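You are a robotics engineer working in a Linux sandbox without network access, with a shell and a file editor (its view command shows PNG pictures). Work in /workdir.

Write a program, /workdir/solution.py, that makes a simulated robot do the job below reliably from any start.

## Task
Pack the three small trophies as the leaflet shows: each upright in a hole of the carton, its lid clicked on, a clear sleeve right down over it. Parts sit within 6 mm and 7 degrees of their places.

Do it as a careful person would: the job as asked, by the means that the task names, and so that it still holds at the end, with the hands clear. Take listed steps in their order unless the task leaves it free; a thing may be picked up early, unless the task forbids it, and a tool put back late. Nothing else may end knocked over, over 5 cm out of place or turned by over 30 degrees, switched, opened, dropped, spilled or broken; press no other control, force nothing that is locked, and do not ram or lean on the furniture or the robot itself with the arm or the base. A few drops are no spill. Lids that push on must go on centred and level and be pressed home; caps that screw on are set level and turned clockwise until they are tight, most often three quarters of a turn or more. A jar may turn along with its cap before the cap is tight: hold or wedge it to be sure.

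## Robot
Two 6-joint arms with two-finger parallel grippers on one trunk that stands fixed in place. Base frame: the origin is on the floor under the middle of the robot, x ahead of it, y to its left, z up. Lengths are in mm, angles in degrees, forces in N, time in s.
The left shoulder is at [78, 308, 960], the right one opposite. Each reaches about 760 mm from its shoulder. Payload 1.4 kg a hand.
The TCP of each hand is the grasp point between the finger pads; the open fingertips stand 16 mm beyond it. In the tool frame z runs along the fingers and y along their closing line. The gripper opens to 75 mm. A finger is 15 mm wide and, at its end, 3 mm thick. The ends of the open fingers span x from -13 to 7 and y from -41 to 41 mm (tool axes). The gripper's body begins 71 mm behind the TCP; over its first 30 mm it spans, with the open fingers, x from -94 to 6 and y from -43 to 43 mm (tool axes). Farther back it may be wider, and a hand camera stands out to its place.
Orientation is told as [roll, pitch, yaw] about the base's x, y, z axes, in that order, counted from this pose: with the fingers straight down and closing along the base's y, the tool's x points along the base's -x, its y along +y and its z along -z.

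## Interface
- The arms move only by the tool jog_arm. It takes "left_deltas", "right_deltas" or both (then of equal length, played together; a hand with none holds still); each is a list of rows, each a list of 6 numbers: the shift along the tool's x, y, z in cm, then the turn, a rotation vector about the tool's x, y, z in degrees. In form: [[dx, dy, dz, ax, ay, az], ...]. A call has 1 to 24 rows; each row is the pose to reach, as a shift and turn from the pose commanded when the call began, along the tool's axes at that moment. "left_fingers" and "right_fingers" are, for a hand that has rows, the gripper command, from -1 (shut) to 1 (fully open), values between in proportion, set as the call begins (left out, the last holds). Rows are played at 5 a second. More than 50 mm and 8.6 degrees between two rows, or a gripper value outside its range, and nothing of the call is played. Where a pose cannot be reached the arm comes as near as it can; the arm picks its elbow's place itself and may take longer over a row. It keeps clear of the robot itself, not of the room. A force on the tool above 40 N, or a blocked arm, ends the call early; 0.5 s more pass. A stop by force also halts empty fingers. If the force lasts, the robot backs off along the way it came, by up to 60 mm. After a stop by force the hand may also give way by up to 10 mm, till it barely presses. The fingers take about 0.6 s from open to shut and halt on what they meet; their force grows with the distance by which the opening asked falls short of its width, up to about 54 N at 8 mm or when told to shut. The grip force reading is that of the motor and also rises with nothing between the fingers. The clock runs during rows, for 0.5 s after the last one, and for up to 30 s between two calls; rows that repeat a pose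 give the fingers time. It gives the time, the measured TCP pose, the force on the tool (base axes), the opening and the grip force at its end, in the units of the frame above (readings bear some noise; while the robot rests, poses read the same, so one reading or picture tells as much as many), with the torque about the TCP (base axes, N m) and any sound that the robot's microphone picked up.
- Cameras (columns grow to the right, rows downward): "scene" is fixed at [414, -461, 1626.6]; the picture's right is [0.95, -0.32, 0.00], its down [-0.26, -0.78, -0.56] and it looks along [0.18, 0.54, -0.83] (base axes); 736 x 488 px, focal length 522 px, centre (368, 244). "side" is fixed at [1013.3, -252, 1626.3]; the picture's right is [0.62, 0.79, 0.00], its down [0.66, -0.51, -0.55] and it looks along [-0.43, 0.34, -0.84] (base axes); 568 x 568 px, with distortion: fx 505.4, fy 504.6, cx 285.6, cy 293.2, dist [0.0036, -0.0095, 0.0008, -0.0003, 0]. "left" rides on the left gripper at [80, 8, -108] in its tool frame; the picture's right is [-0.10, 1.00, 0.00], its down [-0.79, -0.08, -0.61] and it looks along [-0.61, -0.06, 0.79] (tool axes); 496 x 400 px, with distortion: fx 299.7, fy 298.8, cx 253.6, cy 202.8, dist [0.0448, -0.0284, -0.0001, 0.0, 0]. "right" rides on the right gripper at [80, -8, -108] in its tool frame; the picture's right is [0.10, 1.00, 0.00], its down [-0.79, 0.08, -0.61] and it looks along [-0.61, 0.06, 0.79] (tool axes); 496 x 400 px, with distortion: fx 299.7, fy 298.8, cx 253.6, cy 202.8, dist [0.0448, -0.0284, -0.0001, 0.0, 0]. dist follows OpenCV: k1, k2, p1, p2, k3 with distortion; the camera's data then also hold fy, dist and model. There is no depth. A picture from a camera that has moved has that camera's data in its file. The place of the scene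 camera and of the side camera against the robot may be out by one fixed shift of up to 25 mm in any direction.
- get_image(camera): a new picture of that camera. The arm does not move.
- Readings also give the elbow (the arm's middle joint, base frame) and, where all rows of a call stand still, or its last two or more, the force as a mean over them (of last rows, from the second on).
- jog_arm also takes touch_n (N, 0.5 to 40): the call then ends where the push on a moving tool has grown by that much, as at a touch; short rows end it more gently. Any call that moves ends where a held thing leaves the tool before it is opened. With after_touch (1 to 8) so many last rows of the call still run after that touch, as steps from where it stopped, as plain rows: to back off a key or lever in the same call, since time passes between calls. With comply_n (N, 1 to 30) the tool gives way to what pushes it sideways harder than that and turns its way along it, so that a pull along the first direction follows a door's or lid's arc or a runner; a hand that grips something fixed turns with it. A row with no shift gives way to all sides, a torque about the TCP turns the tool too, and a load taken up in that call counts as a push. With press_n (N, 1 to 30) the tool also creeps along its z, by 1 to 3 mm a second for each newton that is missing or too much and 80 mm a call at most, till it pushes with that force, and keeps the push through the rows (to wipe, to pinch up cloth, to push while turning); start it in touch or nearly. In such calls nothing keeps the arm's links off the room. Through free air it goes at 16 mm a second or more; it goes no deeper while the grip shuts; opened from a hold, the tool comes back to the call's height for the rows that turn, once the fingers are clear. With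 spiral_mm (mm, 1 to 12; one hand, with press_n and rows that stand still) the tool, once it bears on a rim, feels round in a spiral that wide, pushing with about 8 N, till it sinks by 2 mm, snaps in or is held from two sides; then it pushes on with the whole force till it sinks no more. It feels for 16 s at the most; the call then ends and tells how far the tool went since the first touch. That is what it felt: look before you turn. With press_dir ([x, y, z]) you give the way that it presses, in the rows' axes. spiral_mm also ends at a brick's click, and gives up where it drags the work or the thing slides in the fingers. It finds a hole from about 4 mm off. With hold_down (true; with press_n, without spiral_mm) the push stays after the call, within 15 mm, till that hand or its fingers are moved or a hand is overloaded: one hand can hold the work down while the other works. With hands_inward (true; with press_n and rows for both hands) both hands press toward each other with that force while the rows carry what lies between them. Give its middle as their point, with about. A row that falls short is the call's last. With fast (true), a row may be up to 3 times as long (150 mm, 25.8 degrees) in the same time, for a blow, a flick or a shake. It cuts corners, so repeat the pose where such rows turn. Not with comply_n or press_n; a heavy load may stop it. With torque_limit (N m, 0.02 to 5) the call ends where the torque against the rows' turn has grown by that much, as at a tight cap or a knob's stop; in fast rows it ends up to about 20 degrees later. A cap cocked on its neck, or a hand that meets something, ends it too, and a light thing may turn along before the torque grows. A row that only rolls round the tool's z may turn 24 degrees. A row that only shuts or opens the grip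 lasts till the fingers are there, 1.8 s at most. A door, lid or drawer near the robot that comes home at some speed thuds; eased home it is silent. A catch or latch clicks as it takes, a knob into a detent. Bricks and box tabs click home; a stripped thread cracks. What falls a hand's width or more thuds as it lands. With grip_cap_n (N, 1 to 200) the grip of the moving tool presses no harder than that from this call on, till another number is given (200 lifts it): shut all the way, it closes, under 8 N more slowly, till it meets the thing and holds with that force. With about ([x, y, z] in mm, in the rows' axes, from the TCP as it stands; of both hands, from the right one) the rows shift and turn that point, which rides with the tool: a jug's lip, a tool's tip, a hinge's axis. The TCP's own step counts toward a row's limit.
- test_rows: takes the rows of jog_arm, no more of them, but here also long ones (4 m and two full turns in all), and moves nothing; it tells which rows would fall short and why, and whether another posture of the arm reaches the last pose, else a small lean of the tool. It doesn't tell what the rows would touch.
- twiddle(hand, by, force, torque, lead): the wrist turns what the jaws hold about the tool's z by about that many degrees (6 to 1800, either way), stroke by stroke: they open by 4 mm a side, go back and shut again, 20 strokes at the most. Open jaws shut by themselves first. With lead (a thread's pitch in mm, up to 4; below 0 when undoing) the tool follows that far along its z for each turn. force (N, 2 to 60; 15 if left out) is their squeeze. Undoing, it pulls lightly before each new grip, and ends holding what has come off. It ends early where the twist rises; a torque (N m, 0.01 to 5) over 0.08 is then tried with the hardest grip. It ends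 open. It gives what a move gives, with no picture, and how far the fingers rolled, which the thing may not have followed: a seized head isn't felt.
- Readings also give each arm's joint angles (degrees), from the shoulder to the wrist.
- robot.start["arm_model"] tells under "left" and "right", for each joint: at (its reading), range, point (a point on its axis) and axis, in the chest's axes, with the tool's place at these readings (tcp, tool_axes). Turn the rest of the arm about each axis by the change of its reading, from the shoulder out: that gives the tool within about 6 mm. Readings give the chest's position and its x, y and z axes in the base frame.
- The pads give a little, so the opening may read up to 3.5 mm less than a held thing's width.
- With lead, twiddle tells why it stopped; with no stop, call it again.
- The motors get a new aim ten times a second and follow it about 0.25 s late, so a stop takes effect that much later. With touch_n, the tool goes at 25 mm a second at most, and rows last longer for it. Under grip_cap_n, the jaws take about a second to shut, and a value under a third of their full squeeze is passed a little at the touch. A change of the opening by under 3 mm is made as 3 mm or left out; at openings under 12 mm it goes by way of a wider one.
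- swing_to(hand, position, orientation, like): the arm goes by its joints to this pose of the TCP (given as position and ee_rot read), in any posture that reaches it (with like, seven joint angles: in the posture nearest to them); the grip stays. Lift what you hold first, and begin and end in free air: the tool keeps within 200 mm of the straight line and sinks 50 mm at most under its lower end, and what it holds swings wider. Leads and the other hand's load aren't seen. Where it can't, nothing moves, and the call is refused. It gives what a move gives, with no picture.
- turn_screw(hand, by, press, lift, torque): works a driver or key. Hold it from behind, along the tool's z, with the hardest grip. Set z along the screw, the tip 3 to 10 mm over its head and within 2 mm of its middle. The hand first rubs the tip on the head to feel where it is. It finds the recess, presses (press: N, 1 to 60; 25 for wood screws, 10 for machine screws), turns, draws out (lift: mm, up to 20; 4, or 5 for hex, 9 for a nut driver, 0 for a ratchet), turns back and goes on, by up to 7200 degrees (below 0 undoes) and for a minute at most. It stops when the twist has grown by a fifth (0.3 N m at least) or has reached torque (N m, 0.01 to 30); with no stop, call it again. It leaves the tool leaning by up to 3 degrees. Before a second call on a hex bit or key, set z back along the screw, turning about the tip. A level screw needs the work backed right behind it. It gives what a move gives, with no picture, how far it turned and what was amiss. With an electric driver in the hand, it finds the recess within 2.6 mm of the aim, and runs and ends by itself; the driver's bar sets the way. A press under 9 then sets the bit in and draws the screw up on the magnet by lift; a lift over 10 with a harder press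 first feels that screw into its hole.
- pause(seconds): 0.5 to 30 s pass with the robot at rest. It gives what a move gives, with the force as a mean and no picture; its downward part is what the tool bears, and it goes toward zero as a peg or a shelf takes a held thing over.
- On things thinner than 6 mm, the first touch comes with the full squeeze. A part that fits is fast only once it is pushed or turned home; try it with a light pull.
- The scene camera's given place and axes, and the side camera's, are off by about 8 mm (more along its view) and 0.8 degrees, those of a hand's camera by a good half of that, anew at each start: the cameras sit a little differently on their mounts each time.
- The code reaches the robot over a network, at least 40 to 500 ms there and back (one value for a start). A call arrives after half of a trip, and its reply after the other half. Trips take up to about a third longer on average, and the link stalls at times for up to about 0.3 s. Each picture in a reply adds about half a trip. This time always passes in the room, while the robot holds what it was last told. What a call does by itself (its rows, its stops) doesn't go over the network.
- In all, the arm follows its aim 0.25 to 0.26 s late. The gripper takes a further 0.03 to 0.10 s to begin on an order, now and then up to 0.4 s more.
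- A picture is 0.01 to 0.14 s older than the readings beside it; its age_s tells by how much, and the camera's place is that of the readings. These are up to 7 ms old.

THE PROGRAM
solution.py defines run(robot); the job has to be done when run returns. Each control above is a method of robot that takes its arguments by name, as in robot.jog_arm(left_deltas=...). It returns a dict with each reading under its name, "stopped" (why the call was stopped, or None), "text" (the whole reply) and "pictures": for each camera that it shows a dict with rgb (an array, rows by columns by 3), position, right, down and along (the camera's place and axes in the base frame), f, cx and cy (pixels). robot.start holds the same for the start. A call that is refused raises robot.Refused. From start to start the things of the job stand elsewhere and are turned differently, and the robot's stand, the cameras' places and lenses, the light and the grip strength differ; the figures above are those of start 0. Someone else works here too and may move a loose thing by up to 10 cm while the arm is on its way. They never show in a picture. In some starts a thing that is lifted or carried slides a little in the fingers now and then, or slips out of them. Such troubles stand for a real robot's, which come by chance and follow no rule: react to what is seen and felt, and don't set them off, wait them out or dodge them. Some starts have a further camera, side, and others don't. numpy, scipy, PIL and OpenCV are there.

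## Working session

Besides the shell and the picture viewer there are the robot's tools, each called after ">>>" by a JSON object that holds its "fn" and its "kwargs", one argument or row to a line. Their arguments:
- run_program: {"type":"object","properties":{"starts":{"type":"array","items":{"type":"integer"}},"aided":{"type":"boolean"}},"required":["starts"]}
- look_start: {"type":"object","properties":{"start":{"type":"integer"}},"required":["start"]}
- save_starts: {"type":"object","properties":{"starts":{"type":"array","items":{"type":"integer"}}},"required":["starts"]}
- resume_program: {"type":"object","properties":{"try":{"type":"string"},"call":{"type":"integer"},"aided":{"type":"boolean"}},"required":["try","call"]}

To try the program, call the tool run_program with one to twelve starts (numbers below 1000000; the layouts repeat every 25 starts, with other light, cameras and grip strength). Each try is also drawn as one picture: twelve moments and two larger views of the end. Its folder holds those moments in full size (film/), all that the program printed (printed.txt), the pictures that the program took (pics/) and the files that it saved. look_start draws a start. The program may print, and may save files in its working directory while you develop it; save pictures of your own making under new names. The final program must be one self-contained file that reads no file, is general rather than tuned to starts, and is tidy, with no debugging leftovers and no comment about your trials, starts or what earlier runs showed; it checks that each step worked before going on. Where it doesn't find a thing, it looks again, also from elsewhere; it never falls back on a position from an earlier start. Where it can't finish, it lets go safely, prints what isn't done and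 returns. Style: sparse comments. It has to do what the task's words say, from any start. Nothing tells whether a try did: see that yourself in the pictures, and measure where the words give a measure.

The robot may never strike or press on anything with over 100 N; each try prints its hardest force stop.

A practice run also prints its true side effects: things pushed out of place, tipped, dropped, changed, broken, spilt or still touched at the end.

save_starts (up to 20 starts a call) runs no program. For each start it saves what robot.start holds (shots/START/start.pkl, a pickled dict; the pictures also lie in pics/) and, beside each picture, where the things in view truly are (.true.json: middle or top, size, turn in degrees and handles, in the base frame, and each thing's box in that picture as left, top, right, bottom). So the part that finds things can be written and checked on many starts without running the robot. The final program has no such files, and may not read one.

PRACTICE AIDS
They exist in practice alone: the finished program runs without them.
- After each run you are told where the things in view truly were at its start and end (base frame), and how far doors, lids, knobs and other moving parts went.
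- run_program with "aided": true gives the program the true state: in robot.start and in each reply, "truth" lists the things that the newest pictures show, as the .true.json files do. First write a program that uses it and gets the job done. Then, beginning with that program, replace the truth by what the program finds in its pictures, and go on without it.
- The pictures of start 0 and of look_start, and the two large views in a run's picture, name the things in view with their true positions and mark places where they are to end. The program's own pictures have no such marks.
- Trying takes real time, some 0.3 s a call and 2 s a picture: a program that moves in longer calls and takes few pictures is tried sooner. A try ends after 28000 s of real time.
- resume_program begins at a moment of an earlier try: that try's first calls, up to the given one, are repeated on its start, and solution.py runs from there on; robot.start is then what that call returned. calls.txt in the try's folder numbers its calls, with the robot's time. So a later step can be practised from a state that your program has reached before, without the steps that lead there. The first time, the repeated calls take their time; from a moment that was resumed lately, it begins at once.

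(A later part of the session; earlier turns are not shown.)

```bash
cd /workdir; cat src/a_geom.py src/b_arm.py
```

```text
"""Packs three small trophies: each upright in a hole of the carton, its lid clicked on, a sleeve over it.

Lengths are in mm and angles in degrees. Poses are 4x4 matrices, often stacked. A part's own frame
has its origin in the middle of its foot and z along its axis.
"""
import contextlib
import copy
import functools
import itertools

import cv2
import numpy as np
from numpy.linalg import inv, norm
from scipy import linalg, ndimage, sparse
from scipy.sparse.csgraph import connected_components
from scipy.spatial.transform import Rotation

CELL_PITCH, CELL_HALF, CELL_FLOOR, CARTON_TOP, HOLE_FLOOR = 81.0, 38.8, 25.2, 35.0, 3.0
TROPHY_HEIGHT, LID_PLUG, SLEEVE_HEIGHT, SLEEVE_RADIUS = 149.0, 4.0, 160.0, 36.5
HOLE_MOUTH, HOLE_RADIUS = 22.0, 10.0
CRATE_FLOOR, TRAY_RIM = 8.0, 12.0
UP = np.array([0.0, 0.0, 1.0])
CELLS = np.outer([-1, 0, 1], [CELL_PITCH, 0, 0])

# Turned parts as stacks of cones: (lower height, its radius, upper height, its radius).
SHAPES = {
    "trophy": [(0, 8.5, 27, 8.5), (27, 9, 65, 22), (65, 22, 112, 31), (112, 18.5, 149, 21.6)],
    "lid": [(0, 17, 4, 17), (4, 24, 8, 24), (8, 20, 18, 8), (18, 7, 37, 7)],
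    "sleeve": [(0, SLEEVE_RADIUS, SLEEVE_HEIGHT, SLEEVE_RADIUS)],
}
# A finger along the tool's z: its thickness, and how far it extends along the tool's -x.
FINGER_Z = np.array([-71.0, -55, -45, -30, -14, 0, 17])
FINGER_THICK = np.array([24.0, 24, 20.5, 14, 7, 4, 2.5])
FINGER_BACK = np.array([90.0, 80, 54, 36, 24, 15, 8])
OPEN = 75.0
CHANCE_MATCH = {"crate": 0.5, "carton": 0.22, "trophy": 0.16, "lid": 0.16, "sleeve": 0.15}


class Trouble(Exception):
    """A step did not work out."""


class NoWay(Trouble):
    """An arm has no free way to its goal."""


# ---------------------------------------------------------------- geometry

def pose(rotation=np.eye(3), position=(0, 0, 0)):
    rotation, position = np.asarray(rotation), np.asarray(position)
    out = np.zeros(np.broadcast_shapes(rotation.shape[:-2], position.shape[:-1]) + (4, 4))
    out[..., :3, :3], out[..., :3, 3], out[..., 3, 3] = rotation, position, 1
    return out


def vec(*parts):
    return np.stack(np.broadcast_arrays(*parts), -1).astype(float)


def unit(v):
    return v / (norm(v, axis=-1, keepdims=True) + 1e-12)


def shift(x=0.0, y=0.0, z=0.0):
    return pose(position=vec(x, y, z))


def turn(axis, angle):
    angle = np.radians(angle)
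    i, j = {"x": (1, 2), "y": (2, 0), "z": (0, 1)}[axis]
    out = np.tile(np.eye(4), np.shape(angle) + (1, 1))
    out[..., i, i] = out[..., j, j] = np.cos(angle)
    out[..., j, i], out[..., i, j] = np.sin(angle), -np.sin(angle)
    return out


def from_step(step):
    return pose(Rotation.from_rotvec(step[..., 3:], degrees=True).as_matrix(), step[..., :3])


def to_step(frame):
    return np.concatenate([frame[..., :3, 3], Rotation.from_matrix(frame[..., :3, :3]).as_rotvec(degrees=True)], -1)


def place(frame, points):
    return points @ np.swapaxes(frame[..., :3, :3], -1, -2) + frame[..., None, :3, 3]


def along(frame, height):
    return frame[..., :3, 3] + height * frame[..., :3, 2]


def lean(frame):
    return np.degrees(np.arccos(np.clip(frame[..., 2, 2], -1, 1)))


def heading(v):
    return np.degrees(np.arctan2(v[..., 1], v[..., 0]))


def moved_onto(frame, goal):
    """The frame brought onto the goal's origin and axis by the least turn."""
    hinge = np.cross(frame[:3, 2], goal[:3, 2])
    swing = Rotation.from_rotvec(unit(hinge) * np.arctan2(norm(hinge), frame[:3, 2] @ goal[:3, 2]))
    return pose(swing.as_matrix() @ frame[:3, :3], goal[:3, 3])


def grid(*axes):
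    return [a.ravel() for a in np.meshgrid(*axes, indexing="ij")]


def outside(*excess):
    """Signed distance to a solid, from the distances beyond its mutually square faces."""
    return np.sqrt(sum(np.maximum(e, 0) ** 2 for e in excess)) + np.minimum(np.maximum.reduce(excess), 0)


def hand_distance(points, gap):
    x, y, z = points[..., 0], np.abs(points[..., 1]), points[..., 2]
    thick, back = np.interp(z, FINGER_Z, FINGER_THICK), np.interp(z, FINGER_Z, FINGER_BACK)
    return np.minimum.reduce([
        outside(np.maximum(x - 7, 0.75 * (-back - x)), np.maximum(gap / 2 - y, y - gap / 2 - thick), np.abs(z + 27) - 44),
        outside(np.abs(x + 44) - 50, y - 43, np.abs(z + 75) - 11),
        outside(np.hypot(x + 44, y) - 30, np.abs(z + 140) - 56),
        outside(np.abs(x) - 94, y - 14, np.abs(z + 117) - 8),
        norm(vec(x - 87, np.maximum(y - 9, 0), z + 117), axis=-1) - 18])


class Thing:
    def __init__(self, kind, frame):
        self.kind, self.frame = kind, frame
        self.cell, self.home, self.match, self.seen = None, None, 0.0, 0

    def distance(self, points):
        x, y, z = np.moveaxis(place(inv(self.frame), points), -1, 0)
        if self.kind == "carton":
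            return outside(np.abs(x) - 123, np.abs(y) - 42, z - CARTON_TOP)
        if self.kind == "crate":
            edge = np.maximum(np.abs(x) - 150, np.abs(y) - 115)
            return np.minimum(outside(np.maximum(edge, -edge - np.interp(z, [0, 60], [27, 16])), z - 60), outside(edge, z - CRATE_FLOOR))
        radius = np.hypot(x, y)
        return np.minimum.reduce([outside(radius - np.interp(z, [z0, z1], [r0, r1]), np.maximum(z0 - z, z - z1))
                                  for z0, r0, z1, r1 in SHAPES[self.kind]])

    def skin(self):
        rings = [(z, np.interp(z, [z0, z1], [r0, r1])) for z0, r0, z1, r1 in SHAPES[self.kind]
                 for z in np.linspace(z0, z1, 2 + int((z1 - z0) / 40))]
        a = np.radians(np.arange(0, 360, 45))
        return np.vstack([vec(r * np.cos(a), r * np.sin(a), z) for z, r in rings])

    @property
    def evidence(self):
        """How far its last match with the pictures exceeds chance; from 1 on, it counts as seen."""
        return (self.match - CHANCE_MATCH[self.kind]) * min(self.seen / 6, np.sqrt(self.seen))

    @property
    def middle(self):
        return along(self.frame, SHAPES[self.kind][-1][2] / 2 if self.kind in SHAPES else 30)


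# ---------------------------------------------------------------- arms

class Arm:
    """One arm. `motor` holds the angles that it reads, `q` the angles that its links truly have."""

    HOME, REACHING = np.array([[0, 8, 94, 78, 90, 0.0], [15, 45, 70, 50, 90, 0]])
    MOST_TRIM = 7.5
    MASSES = np.array([0, 1.47, 0.98, 0.47, 0.4, 0.7])
    SAG = np.array([0, 0.055, 0.025, 0.42, 0.4, 0])
    PLAY_UNDER_LOAD = np.array([0, 0.2, 0.05, 0.11, 0.11, 0])
    PLAY_IN_MOTION = np.array([0.13, 0.02, 0, 0.01, 0.03, 0.05])
    STIFFNESS = np.array([80, 80, 80, 10, 10, 10])
    FRICTION_LAG = np.array([0.15, 0.1, 0.2, 0.14, 0.19, 0.2])
    LAG_UNDER_LOAD = np.array([0, 0.03, 0, 0.06, 0.2, 0])

    def __init__(self, robot, side):
        self.robot, self.side = robot, side
        self.sign = 1 if side == "right" else -1
        model, joints = robot.start["arm_model"][side], [0, 1, 3, 4, 5, 6]
        self.limits = np.array(model["range"])[joints]
        self.base = shift(*model["point"][0][:2], round(robot.start["chest position"][2]))
        self.motor = self.held = self.hold = None
        self.slack, self.snapped, self.balked = np.zeros(6), False, []
        self.correct(np.zeros(18))
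        self.read(robot.start)
        self.aim = self.motor.copy()
        self.nominal_mount = inv(self.forward(self.motor)) @ camera_frame(robot.start["pictures"][side])

    def correct(self, errors):
        self.offsets, self.mount_error, self.trim_error = errors.reshape(3, 6).copy()
        # One rigid trim makes up for the joints' offsets, as far as the tool's place in the home posture goes.
        pitch, yaw = 0.75 + self.offsets[1:3] @ [0.6, 0.35], self.sign * self.offsets[0]
        swing = self.base @ turn("y", -pitch) @ turn("z", -yaw) @ inv(self.base)
        drift = (swing @ self.forward(self.HOME + self.droop(self.HOME) + self.offsets) - self.forward(self.HOME))[:3, 3]
        self.trim = shift(*-drift) @ self.base @ from_step(self.trim_error) @ inv(self.base) @ swing
        self.skew = self.true_angles(self.REACHING) - self.REACHING

    def trim_angles(self, bent):
        """The turns of the joints that the trim asks for, and the share of them that it gets: less near full stretch."""
        turns = self.inverse(self.trim @ self.forward(bent + self.offsets)) - bent - self.offsets
        return turns, self.MOST_TRIM / np.maximum(np.abs(turns).max(-1, keepdims=True), self.MOST_TRIM)

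    def true_angles(self, bent):
        turns, share = self.trim_angles(bent)
        return bent + self.offsets + share * turns

    def bent_for(self, q):
        bent = q - self.skew
        for _ in range(5):
            bent = bent + q - self.true_angles(bent)
        return bent

    def links(self, q):
        q = np.moveaxis(q, -1, 0)
        hip = self.base @ turn("z", self.sign * q[0])
        upper = hip @ shift(20) @ turn("y", q[1])
        fore = upper @ shift(z=264) @ turn("y", q[2] - 90)
        wrist = fore @ shift(245, 0, 60) @ turn("y", q[3] - 90)
        knuckle = wrist @ shift(z=-74.1) @ turn("x", self.sign * (90 - q[4]))
        return hip, upper, fore, wrist, knuckle, knuckle @ turn("z", -self.sign * q[5]) @ turn("y", 180)

    def forward(self, q):
        return self.links(q)[-1] @ shift(44, 0, 166.3)

    def inverse(self, tool):
        tool = inv(self.base) @ tool
        centre = (tool @ shift(-44, 0, -166.3))[..., :3, 3]
        yaw = heading(centre)
        m = turn("z", -yaw) @ tool @ turn("y", 180)
        pitch = np.arctan2(m[..., 0, 2], m[..., 2, 2])
        out = np.hypot(centre[..., 0], centre[..., 1]) - 20 + 74.1 * np.sin(pitch)
        up = centre[..., 2] + 74.1 * np.cos(pitch)
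        upper, fore = 264.0, np.hypot(245, 60)
        bend = np.arccos(np.clip((out ** 2 + up ** 2 - upper ** 2 - fore ** 2) / (2 * upper * fore), -1, 1))
        shoulder = np.arctan2(out, up) - np.arctan2(fore * np.sin(bend), upper + fore * np.cos(bend))
        elbow = bend + np.arctan2(60, 245)
        return np.degrees(vec(np.radians(self.sign * yaw), shoulder, elbow, pitch + np.pi - shoulder - elbow,
                              np.pi / 2 + self.sign * np.arcsin(np.clip(m[..., 1, 2], -1, 1)),
                              -self.sign * np.arctan2(m[..., 1, 0], m[..., 1, 1])))

    def room(self, q):
        """Degrees left to the nearest joint stop, stretched elbow or folded wrist."""
        low = np.maximum(self.limits[:, 0] + np.maximum(self.skew, 0) + 3, [-80, -50, 27, -90, 20, -180])
        high = np.minimum(self.limits[:, 1] + np.minimum(self.skew, 0) - 3, [95, 180, 165, 180, 160, 180])
        return np.minimum(q - low, high - q).min(-1)

    def axes(self, q):
        links = self.links(q)
        ways = [(2, self.sign), (1, 1), (1, 1), (1, 1), (0, -self.sign), (2, self.sign)]
        return np.array([f[:3, k] * s for f, (k, s) in zip(links, ways)]), np.array([f[:3, 3] for f in links])

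    def load(self, q):
        axes, at = self.axes(q)
        centres = [at[0], (at[1] + at[2]) / 2, (at[2] + at[3]) / 2, (at[3] + at[4]) / 2, at[4], along(self.links(q)[-1], 76)]
        weights = vec(0, 0, -9.81e-3 * self.MASSES)
        return np.array([axes[i] @ np.cross(centres[i:] - at[i], weights[i:]).sum(0) for i in range(6)])

    def droop(self, q):
        load = self.load(q)
        return self.SAG * load + self.PLAY_UNDER_LOAD * np.tanh(load / 0.05)

    def aim_for(self, q, before):
        lag = self.FRICTION_LAG + self.LAG_UNDER_LOAD * np.abs(self.load(q)) + self.PLAY_IN_MOTION
        return self.bent_for(q) - self.droop(q - self.skew) + lag * np.tanh((q - before) / 0.3)

    def read(self, reply):
        rotation = Rotation.from_euler("xyz", reply[self.side + "_ee_rot"], degrees=True).as_matrix()
        self.gap, self.force = reply[self.side + "_finger_gap"], np.array(reply[self.side + "_contact_force"])
        self.note(pose(rotation, reply[self.side + "_position"]) @ turn("y", 180))

    def note(self, tool):
        motor = self.inverse(tool)
        if self.motor is not None:
            self.slack = np.clip(self.slack + (motor - self.motor) / 0.13, -1, 1)
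        self.motor = motor
        self.bent = motor + self.droop(motor) - self.PLAY_IN_MOTION * self.slack
        if self.held:
            self.held.frame = self.tool @ self.hold

    @property
    def q(self):
        return self.true_angles(self.bent)

    @property
    def tool(self):
        return self.forward(self.q)

    @property
    def mount(self):
        return self.nominal_mount @ from_step(self.mount_error)

    def take(self, thing):
        self.held, self.hold = thing, inv(self.tool) @ thing.frame

    def hand_balls(self, gap):
        balls = [(x, s * (gap / 2 + y), z, 1) for z, thick, back in zip(FINGER_Z, FINGER_THICK, np.minimum(25 - FINGER_Z, 90))
                 for s in (-1, 1) for x, y in ((6, 1), (6, thick - 1), (1 - back, 1), (-back / 2, thick - 1))]
        balls += [(x, y, -76, 12) for x in (-82, -44, -6) for y in (-31, 0, 31)]
        balls += [(-44, 0, z, 31) for z in (-105, -135, -166)] + [(-82, 0, -100, 15)]
        return np.array(balls + [(x, -self.sign * x / 10, -117, r) for x, r in ((10, 10), (35, 10), (60, 10), (87, 18))])

    def arm_balls(self, q):
        _, upper, fore, wrist, _, _ = self.links(q)
        centres = [place(upper, vec(0, 0, [130, 200, 264])), place(fore, vec([50, 100, 150, 200, 245], 0, 60)),
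                   place(wrist, vec([40, 40, 75], 0, [-20, -74, -74]))]
        return np.concatenate(centres, -2), np.array([45, 45, 55, 45, 38, 38, 38, 45, 40, 38, 36])

    def balls(self, q, gap, load=np.zeros((0, 3))):
        hand = np.vstack([self.hand_balls(gap), np.pad(load, [(0, 0), (0, 1)])])
        centres, radii = self.arm_balls(q)
        return np.concatenate([place(self.forward(q), hand[:, :3]), centres], -2), np.r_[hand[:, 3], radii + 10]

    def distance(self, points, q=None, gap=None):
        q = self.q if q is None else q
        centres, radii = self.arm_balls(q)
        hand = hand_distance(place(inv(self.forward(q)), points), self.gap if gap is None else gap)
        square = (points ** 2).sum(-1)[..., None] - 2 * points @ centres.T + (centres ** 2).sum(-1)
        return np.minimum(hand, (np.sqrt(np.maximum(square, 0)) - radii).min(-1))

    def send(self, aims, gap=None, **options):
        """Plays motor angles as rows; returns the last reply."""
        for first in range(0, len(aims), 24):
            chunk = np.array(aims[first:first + 24])
            rows = to_step(inv(self.forward(self.aim)) @ self.forward(chunk)) / [10, 10, 10, 1, 1, 1]
            options[self.side + "_deltas"] = rows.round(4).tolist()
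            if gap is not None:
                options[self.side + "_fingers"] = float(np.clip(2 * gap / OPEN - 1, -1, 1))
            reply = self.robot.jog_arm(**options)
            self.read(reply)
            self.aim = chunk[-1]
            self.snapped |= (reply.get("heard") or "thud") != "thud"
            if "out of reach" in reply["text"]:
                reply["stopped"] = "out of reach"
            if reply["stopped"]:
                self.aim = self.motor.copy()
            if self.held and (self.gap < 6 or "left the tool" in str(reply["stopped"])):
                lost, self.held = self.held, None
                raise Trouble(f"a {lost.kind} slipped from the {self.side} hand")
            if reply["stopped"]:
                break
        return reply

    def follow(self, path, pace=1.0, gap=None):
        """Moves through a list of link angles, straight in joint space."""
        aims, last = [], self.aim
        for before, q in zip([self.q, *path], path):
            aim = self.aim_for(q, before)
            probe = self.forward(np.linspace(last, aim, 9))
            steps = to_step(inv(probe[:-1]) @ probe[1:]) * 8
            size = max(norm(steps[:, :3], axis=1).max() / 40, norm(steps[:, 3:], axis=1).max() / 8, np.abs(aim - last).max() / 10)
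            aims += list(np.linspace(last, aim, int(size / pace) + 2)[1:])
            last = aim
        aims.insert(-1, 0.7 * last + 0.3 * ([self.aim] + aims)[-2])
        reply = self.send(aims, gap)
        if reply["stopped"] or np.abs(self.motor - self.aim).max() > 6:
            self.aim = self.motor.copy()
            self.balked.append(self.q)
            raise Trouble(f"the {self.side} arm was held up ({reply['stopped']})")

    def line(self, goal, start=None):
        start = self.tool if start is None else start
        step = to_step(inv(start) @ goal)
        count = int(max(norm(step[:3]) / 12, norm(step[3:]) / 4)) + 1
        return self.inverse(start @ from_step(np.linspace(0, 1, count + 1)[1:, None] * step))

    def glide(self, goal, pace=0.4, gap=None):
        path = self.line(goal)
        if self.room(path).min() < -5:
            raise Trouble(f"the {self.side} arm cannot reach")
        self.follow(list(path), pace, gap)

    def settle(self, goal, point=(0, 0, 0), within=1.0, tries=5):
        """Nudges the aim until a point of the tool rests where the goal has it."""
        target, point = self.inverse(goal), np.array([point], float)
        for _ in range(tries):
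            miss = (place(goal, point) - place(self.tool, point))[0]
            if norm(miss * [1, 1, 0.6]) < within and norm(to_step(inv(goal) @ self.tool)[3:]) < 1:
                return
            error, fresh = target - self.q, self.aim_for(target, self.q) - self.aim
            self.send([self.aim + np.clip(np.where(fresh * error > error ** 2, (fresh + error) / 2, error), -1.2, 1.2)])

    def press(self, point, most):
        """Pushes straight down at a point, harder and harder, till something snaps; then eases off."""
        start, level, trim = self.forward(self.motor), self.motor, np.zeros(6)
        axes, at = self.axes(self.q)
        give = np.degrees((axes * np.cross((point - at) / 1000, -UP)).sum(1) / self.STIFFNESS)

        def push(force):
            nonlocal level, trim
            self.send(list(np.linspace(self.aim, level + (give + trim) * force, 3)[1:]))
            level = self.inverse(shift(z=(self.forward(self.motor) - start)[2, 3]) @ start)
            trim = trim + 0.7 * (level - self.motor) / max(force, 8)

        for force in range(2, most + 1, 2):
            push(force)
            if self.snapped or norm((self.forward(self.motor) - start)[:3, 3] / [4, 4, 14]) > 1:
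                break
        for share in (0.6, 0.3, 0.05):
            push(share * force)

    def release(self, gap):
        """Opens the fingers; an order that changes little may be left out, and then it is given from a firmer grip."""
        thing, shut, self.held = self.held, self.gap, None
        for force in (20, 25, 30):
            self.send([self.aim] * 2, gap)
            if self.gap > min(shut + 1.5, OPEN - 1):
                return
            self.send([self.aim], 0, grip_cap_n=force)
        self.held = thing
        raise Trouble(f"the {self.side} hand does not open")
```

```bash
cd /workdir; cat src/e_plan.py src/f_look.py
```

```text
# ---------------------------------------------------------------- planning

def grip(height, tilt, azimuth=0.0, depth=0.0):
    """The tool in a part's frame: on its axis, closing across it, tilted away from pointing down it."""
    return shift(z=height) @ turn("z", azimuth) @ turn("y", 180 - np.asarray(tilt)) @ shift(z=depth)


def holds(height, tilts, depth):
    return grip(height, np.unique(np.r_[tilts, -np.array(tilts)]), 0, depth)


# Ways to hold a part: to set it in its place, and merely to carry it, by its top or low down.
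SETTING_HOLDS = {"trophy": holds(141, range(0, 91, 5), -2), "lid": holds(32, range(0, 66, 3), -8), "sleeve": holds(147, range(0, 91, 5), -6)}
TOP_HOLDS = {"trophy": holds(141, range(40, 126, 5), -3)}
LOW_HOLDS = {"trophy": holds(13, range(70, 141, 5), -10)}
APPROACH, UNEXPLORED = 50.0, 925.0


def width(kind, hold):
    return 2 * np.interp(along(hold, 6)[2], *np.reshape(SHAPES[kind], (-1, 2)).T)


def opening(kind, hold):
    return min(width(kind, hold) + 20, OPEN)


def at_top(kind, grips):
    return grips[..., 2, 3] > 0.7 * SHAPES[kind][-1][2]


class Space:
    """What stands where, and how the arms get round it."""

    def __init__(self, arms):
        self.arms, self.things, self.bench, self.tray_top = arms, [], None, SLEEVE_HEIGHT + 15
        self.random = np.random.default_rng(0)

    def other(self, arm):
        return self.arms[arm is self.arms[0]]

    def all(self, kind):
        return [t for t in self.things if t.kind == kind]

    def distance(self, points, skip=()):
        """Distance to the table, the robot's stand, the things and the unexplored space round them."""
        if self.bench is None:
            return points[..., 2] - UNEXPLORED
        x, y, z = np.moveaxis(place(inv(self.bench), points), -1, 0)
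        ahead, aside, height = points[..., 0], np.abs(points[..., 1]), points[..., 2]
        out = np.minimum.reduce([z, outside(ahead - 135, aside - 375, height - 905), outside(ahead - 176, aside - 450, height - 848),
                                 outside(ahead - 110, aside - 130),
                                 outside(440 - np.abs(x - 275), z - 75), outside(425 - x, z - self.tray_top),
                                 outside(x + 270, z - 220), outside(x - 340, 165 + 0.25 * z - y, z - 270)])
        for thing in self.things:
            if thing not in skip:
                near = norm(points - thing.middle, axis=-1) < (170 if thing.kind in SHAPES else 280)
                out[near] = np.minimum(out[near], thing.distance(points[near]))
        return out

    def clearance(self, arm, q, gap=None, load=None, skip=(), alone=False):
        """The least distance of an arm and its load (thing, hold) from all else, for a stack of postures."""
        thing, hold = load or (arm.held, arm.hold)
        points, radii = arm.balls(q, arm.gap if gap is None else gap, place(hold, thing.skin()) if thing else np.zeros((0, 3)))
        distance = self.distance(points, [thing, *skip])
        if not alone:
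            distance = np.minimum(distance, self.other(arm).distance(points))
        return (distance - radii).min(-1)

    def route(self, arm, goal, gap=None, margin=22.0):
        """Postures that lead to the goal; the margin shrinks toward ends that lie close to something."""
        ends = np.array([arm.q, goal])
        marks = vec([0, 87, -44, 0], 0, [0, -117, -166, 100])
        tight, at = self.clearance(arm, ends, gap), place(arm.forward(ends), marks)

        def free(q):
            away = norm(place(arm.forward(q), marks)[:, None] - at, axis=-1).max(-1)
            return self.clearance(arm, q, gap) > np.minimum((tight - 2 + 0.15 * away).min(1), margin)

        def joined(a, b):
            return free(np.linspace(a, b, 7)[1:-1]).all() and free(np.linspace(a, b, int(np.abs(a - b).sum() / 2.5) + 3)).all()

        if joined(*ends):
            return [goal]
        tools = arm.forward(ends)
        back, up = grid([0, 40, 90], [0, 40, 90, 160])
        vias = [arm.inverse(shift(z=up) @ tool @ shift(z=-back)) for tool in tools]
        blend = ends[0] + self.random.random((240, 1)) * (ends[1] - ends[0])
        vias = np.vstack(vias + [blend + self.random.random((240, 1)) * self.random.normal([0, -35, 0, 0, 0, 0], [25, 20, 30, 40, 15, 15], (240, 6))])
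        vias = vias[arm.room(vias) > 0]
        vias = vias[free(vias)]
        lengths = norm((vias[:, None] - ends) * [1, 1, 1, 0.6, 0.5, 0.3], axis=-1)
        reached = [[], []]
        for via in vias[np.argsort(lengths.sum(1))][:90]:
            sees = [joined(end, via) for end in ends]
            if all(sees):
                return [via, goal]
            for k in np.flatnonzero(sees):
                reached[k].append(via)
                for partner in reached[1 - k][-3:]:
                    if joined(via, partner):
                        return [partner, via, goal] if k else [via, partner, goal]
        if margin > 4:
            return self.route(arm, goal, gap, 0.4 * margin)
        raise NoWay(f"no free way for the {arm.side} arm")

    def travel(self, arm, goal, gap=None):
        arm.follow(self.route(arm, goal, gap), 0.7 if arm.held else 1.0, gap)

    def park(self, arm):
        rest = np.array([-12, -15, 95, 60, 90, 0.0])
        if np.abs(arm.q - rest).max() > 3:
            self.travel(arm, rest)

    def viewpoint(self, view, points, distance, elevation, unlike=(), skip=(), busy=None, elbow=None):
        """A posture from which the view's camera shows the points, and from another side than the eyes `unlike`.

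        `busy` are postures that the other arm is about to take; `elbow` is an angle wanted for that joint.
        """
        arm, other, centre = view.arm, self.other(view.arm), points.mean(0)
        azimuth, rise, far, roll, up, aside = self.random.uniform([0, 12, -0.3, 0, -10, -22], [360, 85, 1.1, 360, 26, 22], (40000, 6)).T
        cameras = shift(*centre) @ grip(0, rise - 90, azimuth, -distance * np.exp(far)) @ turn("z", roll) @ turn("x", -up) @ turn("y", aside)
        q = arm.inverse(cameras @ inv(arm.mount))
        room = arm.room(q)
        able = room > 5
        cost = (3 * np.abs(far) + np.abs(rise - elevation) / 30 + norm(q - arm.q, axis=1) / 200 + 3 * np.exp(-np.abs(room) / 10))[able]
        cameras, q = cameras[able], q[able]
        if len(q) == 0:
            return None
        cost += 8 * (1 - sample(view.free(12), view.pixels(place(inv(cameras), points))).mean(1))
        cost += 5 * (1 - arm.trim_angles(q - arm.skew)[1][:, 0]) if elbow is None else np.abs(q[:, 2] - elbow) / 2
        for eye in unlike:
            cost += 2.5 * (unit(cameras[:, :3, 3] - centre) @ unit(eye - centre)) ** 4
        order, busy, found = np.argsort(cost)[:3000], [other.q] if busy is None else busy, []
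        for batch in np.array_split(order, 1 + len(order) // 200):
            batch = batch[self.clearance(arm, q[batch], OPEN) > 25]
            for posture in busy:
                balls, radii = arm.balls(q[batch], OPEN)
                batch = batch[(other.distance(balls, posture, OPEN) - radii).min(-1) > 30]
            for i in batch[:40]:
                blocked = hidden(cameras[i, :3, 3], points, [t for t in self.things if t not in skip], other, busy[0], other.gap)
                found.append((cost[i] + 8 * blocked.mean(), i))
            if len(found) >= 40:
                break
        return q[min(found)[1]] if found else None

    def rate(self, arm, thing, frame, grips, lift, straight=1.0):
        """For each hold on a part at this frame: its cost (infinite if it can't be done) and the best tool pose."""
        tools = frame @ turn("z", np.arange(0, 360, 4)) @ grips[:, None]
        q = arm.inverse(np.array([tools, shift(z=lift) @ tools, tools @ shift(z=-APPROACH)]))
        room, roll = arm.room(q).min(0), np.abs(tools[..., 2, 1])
        cost = np.exp(-np.abs(room) / 15) + 3 * np.exp(-np.abs(room) / 5) + 8 * roll + straight * np.abs(q[0, ..., 4] - 90) / 80
        cost += sum(6 * np.exp(-(norm(q - posture, axis=-1).min(0) / 20) ** 2) for posture in arm.balked)
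        able = (room > 0) & (roll < 0.45)
        cost[~able] = np.inf
        if able.any():
            clear = self.clearance(arm, q[:, able], opening(thing.kind, grips[0]), (None, None), [thing], alone=True)
            clear = (clear.T / [1, 2, 2]).min(1)
            cost[able] += np.where(clear > 0.5, 12 / (np.abs(clear) + 2), np.inf)
        return cost.min(1), tools[np.arange(len(grips)), cost.argmin(1)]

    def meeting(self, giver, grips, costs):
        """The poses of both tools at which the other hand can take the giver's part by one of these holds."""
        draw, count = self.random, 100000
        taker, part = self.other(giver), giver.held
        gap = max(opening(part.kind, hold) for hold in (grips[0], inv(giver.hold)))
        pairings = (giver.hold @ turn("z", np.arange(0, 360, 6)) @ grips[:, None]).reshape(-1, 4, 4)
        balls = taker.hand_balls(gap)
        apart = np.min([(hand_distance(place(shift(z=a) @ pairings @ shift(z=-b), balls[:, :3]), gap) - balls[:, 3]).min(1)
                        for a, b in ((0, 0), (APPROACH, 0), (0, APPROACH))], 0)
        costs = np.where(apart > 10, np.repeat(costs, 60) + 25 / np.abs(apart), np.inf)
        if costs.min() == np.inf:
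            return None
        liking = np.exp(costs.min() - costs)
        chosen = draw.choice(len(costs), count, p=liking / liking.sum())
        spots = draw.uniform([-80, -100, 100], [420, 130, 300], (count, 3))
        gives = (self.bench @ pose(position=spots) @ turn("z", draw.uniform(0, 360, count)) @ turn("y", draw.uniform(0, 170, count))
                 @ shift(z=-80) @ turn("z", draw.uniform(0, 360, count)) @ inv(giver.hold))
        takes = gives @ pairings[chosen]
        room = np.minimum(giver.room(giver.inverse(gives)), taker.room(taker.inverse(takes)))
        cost = np.where(room > 5, costs[chosen] + 2 * np.exp(-np.abs(room) / 15) + spots[:, 2] / 200, np.inf)
        for i in np.argsort(cost)[:min(400, np.isfinite(cost).sum())]:
            giving, taking = giver.inverse(gives[i] @ shift(z=[0, -APPROACH])), taker.inverse(takes[i] @ shift(z=[0, -APPROACH]))
            points, radii = taker.balls(taking, gap)
            if (min(giver.room(giving).min(), taker.room(taking).min()) > 3
                    and all((giver.distance(points, q, gap) - radii * 1.15).min() > 8 for q in giving)
                    and self.clearance(giver, giving, gap, alone=True).min() > 20
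                    and self.clearance(taker, taking, gap, skip=[part], alone=True).min() > 20):
                return gives[i], takes[i]
        return None


# ---------------------------------------------------------------- keeping track

PARTS = ("trophy", "lid", "sleeve")
WAYS = turn("z", np.arange(0, 360, 3))
LYING_TROPHY = shift(z=20) @ turn("y", 85.5) @ shift(z=-128)
# How each thing may rest on the bench: as it is supplied, then as it may lie after a fall.
STANCES = {
    "crate": [(shift(z=np.arange(-40, 41, 10))[:, None] @ WAYS[np.r_[-30:30]]).reshape(-1, 4, 4)],
    "carton": [WAYS[np.r_[-30:30]]],
    "trophy": [shift(z=6) @ WAYS @ LYING_TROPHY],
    "lid": [shift(z=[3]), shift(z=[CELL_FLOOR]), shift(z=20) @ WAYS[::6] @ turn("y", 123) @ shift(z=-8)],
    "sleeve": [shift(z=[3]), shift(z=SLEEVE_RADIUS) @ WAYS[:60] @ turn("y", 90) @ shift(z=-SLEEVE_HEIGHT / 2)],
}
SWEEP = np.array([(0, 100, 60, 105, -20), (18, 85, 72, 75, 40), (-14, 100, 58, 90, 0), (24, 76, 70, 110, -50), (14, 84, 46, 80, 20)])
SWEEP_TURNS = {"left": np.array([-55, -25, 0, 25, 45]), "right": np.array([-15, 0, 18, 35, 52])}


class Scene(Space):
    """Finds the things with the hand cameras. The bench frame is where the crate first stood, x along the table."""

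    def __init__(self, robot):
        super().__init__([Arm(robot, "left"), Arm(robot, "right")])
        self.robot, self.calibration, self.last_view = robot, Calibration(self.arms), {}
        self.carton = None

    def picture(self, arm):
        self.last_view[arm] = View(self.robot.get_image(camera=arm.side)["pictures"][arm.side], arm, self.other(arm))
        return self.last_view[arm]

    @property
    def area(self):
        return self.bench @ shift(-190, -270), (910, 540)

    def placed(self, kind, cell):
        return next((t for t in self.all(kind) if t.cell == cell), None)

    def seat(self, kind, cell):
        if kind == "lid":
            return self.placed("trophy", cell).frame @ shift(z=TROPHY_HEIGHT - LID_PLUG)
        return self.carton.frame @ shift(CELLS[cell, 0], 0, HOLE_FLOOR if kind == "trophy" else CELL_FLOOR)

    def open_cells(self, kind):
        below = PARTS[:PARTS.index(kind)]
        return [cell for cell in range(3) if all(self.placed(k, cell) for k in below) and not self.placed(kind, cell)]

    def seated(self, part, cell):
        off = inv(self.seat(part.kind, cell)) @ part.frame
        return norm(off[:2, 3]) < 8 and -8 < off[2, 3] < 5 and lean(off) < 5

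    def explore(self):
        """Calibrates the arms on pictures from high above the table, and finds the bench by the crate."""
        views = []
        for more in (0, 12, -12):
            for arm in self.arms:
                self.park(arm)
            for arm in self.arms:
                for q in np.c_[SWEEP_TURNS[arm.side] + more, SWEEP]:
                    self.travel(arm, q, OPEN)
                    views.append(self.picture(arm))
                self.park(arm)
                views.append(self.picture(arm))
                self.calibration.measure_fingers(arm, views[-6:])
            self.calibration.solve(views[-12:], [60, 40, 25, 15, 10, 6, 4, 3])
            self.things = self.seek("crate", views, 1, [], [], shift(60, 800, 740) @ turn("z", -90), (1500, 900))
            if self.things:
                self.bench = moved_onto(self.things[0].frame, shift(*self.things[0].frame[:3, 3]))
                self.things += self.seek("lid", views, 3, [], self.things, *self.area)
                return
        raise Trouble("the crate is nowhere to be seen")

    def look_round(self, widely):
        """Pictures of each stretch of the bench from several sides, taken with the free hands."""
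        spots = place(inv(self.bench), np.array([thing.middle for thing in self.things]))
        tray = spots[spots[:, 0] > 430, 1]
        tray = (tray.min() + tray.max()) / 2 if len(tray) else 30
        stretches = [(vec(*grid([-100, 0, 100], [-70, 0, 70]), 25), 280), (vec(*grid([190, 300, 410], [-70, 30]), 40), 280),
                     (vec(*grid([490, 600], tray + np.array([-120, 0, 120]), [15, 160])), 380)]
        views, eyes, free = [], [[], [], []], [arm for arm in self.arms if not arm.held]
        for arm in free:
            self.park(arm)
        self.tray_top = SLEEVE_HEIGHT + 15
        for arm in free:
            stops = [(k, None) for k in ([0, 0, 1, 1, 2] if arm.side == "left" else [2, 2, 2, 1, 1, 0])]
            # The calibration needs pictures from a stretched arm, too.
            for k, elbow in stops + [(1, 48), (1, 38)] * (self.carton is None):
                points, distance = stretches[k]
                points = place(self.bench, points + widely * self.random.normal(0, [50, 70, 0], points.shape))
                parts = [t for t in self.things if t.kind in PARTS]
                q = self.viewpoint(self.last_view[arm], points, distance + 60 * widely, 65, eyes[k], parts, elbow=elbow)
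                if q is not None:
                    with contextlib.suppress(NoWay):
                        self.travel(arm, q, OPEN)
                        views.append(self.picture(arm))
                        eyes[k].append(views[-1].frame[:3, 3])
            self.park(arm)
        if len(views) < 2:
            raise Trouble("no free view of the bench")
        return views

    def seek(self, kind, views, count, guesses, known, corner, extent):
        """Up to `count` things of a kind, at the guessed frames or anywhere in an area."""
        found, tried = [], []
        for stances in STANCES[kind]:
            if len(found) >= count:
                break
            for frame in guesses + search(kind, views, stances, known, 2 * count + 1, corner, extent):
                tried.append(Thing(kind, frame))
                locate(tried[-1], views, resting(tried[-1], 8, 3 if kind in PARTS else 8), known, 16 if kind == "crate" else 8)
            found, guesses = [], []
            for thing in sorted(tried, key=lambda t: -t.evidence):
                core = np.array([thing.frame[:3, 3], thing.middle, 2 * thing.middle - thing.frame[:3, 3]])
                if thing.evidence > 1 and all(t.distance(core).min() > 3 for t in found + known if t.kind == kind):
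                    found.append(thing)
        return found[:count]

    def survey(self, widely=False):
        """Looks round and finds all things anew, but for those in hand and the trophies with their lids on."""
        views = self.look_round(widely)
        if self.carton is None:
            self.calibration.solve(views, [24, 12, 6, 4, 3, 2, 2, 2])
        area, held = self.area, [arm.held for arm in self.arms if arm.held]
        known = self.seek("crate", views, 1, [t.frame for t in self.all("crate")], held, *area) or self.all("crate")
        cartons = self.seek("carton", views, 1, [t.frame for t in self.all("carton")], [t for t in self.things if t is not self.carton], *area)
        if not cartons:
            raise Trouble("the carton is nowhere to be seen")
        earlier = [t for t in self.things if t not in held]
        for part in (t for t in earlier if t.cell is not None):
            part.frame = cartons[0].frame @ inv(self.carton.frame) @ part.frame
        capped = [t for t in earlier if t.cell is not None and t.kind != "sleeve" and self.placed("lid", t.cell)]
        self.carton, self.things = cartons[0], known + cartons + held + capped
        for kind in ("sleeve", "trophy", "lid"):
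            cells, former = self.open_cells(kind), [t for t in earlier if t.kind == kind and t not in capped]
            guesses = [self.seat(kind, cell) for cell in cells] + [t.frame for t in former if t.cell is None]
            for part in self.seek(kind, views, 3 - len(self.all(kind)), guesses, self.things, *area):
                part.cell = next((cell for cell in cells if kind != "lid" and self.seated(part, cell)), None)
                self.things.append(part)
            # What was out of sight this time is taken to be where it was last seen.
            for part in former:
                if part.evidence > 1 and len(self.all(kind)) < 3 and all(norm(t.middle - part.middle) > 30 for t in self.all(kind)):
                    self.things.append(part)
        self.tray_top = TRAY_RIM

    def take_stock(self, widely):
        for again in range(3):
            self.survey(widely or again > 0)
            if all(len(self.all(kind)) == 3 for kind in PARTS):
                return

    def watch(self, arm, posts=()):
        """Pictures of what an arm is doing: its own, and the other hand's from where it stands and from its other posts."""
        watcher = self.other(arm)
        views = [self.picture(watcher)]
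        for q in [q for q in posts if np.abs(q - watcher.q).max() > 3]:
            with contextlib.suppress(NoWay):
                self.travel(watcher, q, OPEN)
                views.append(self.picture(watcher))
        return [self.picture(arm), *views]

    def track(self, views, things, priors):
        """Measures things afresh, of which the first two must show; returns how far they lie from where they were thought."""
        before = [thing.frame for thing in things]
        for thing, prior in zip(things, priors):
            locate(thing, views, prior, self.things)
        fit(things, views, priors, self.things, 4)
        missing = [thing.kind for thing in things[:2] if thing.evidence < 1]
        for thing, frame in zip(things, before):
            if missing:
                thing.frame = frame
            elif thing is self.carton:
                for part in (t for t in self.things if t.cell is not None and t not in things):
                    part.frame = thing.frame @ inv(frame) @ part.frame
        if missing:
            raise Trouble(f"the {missing[0]} is not where it was")
        for arm in self.arms:
            if arm.held in things:
                arm.take(arm.held)
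        return max(norm(thing.middle - Thing(thing.kind, frame).middle) for thing, frame in zip(things, before))
```

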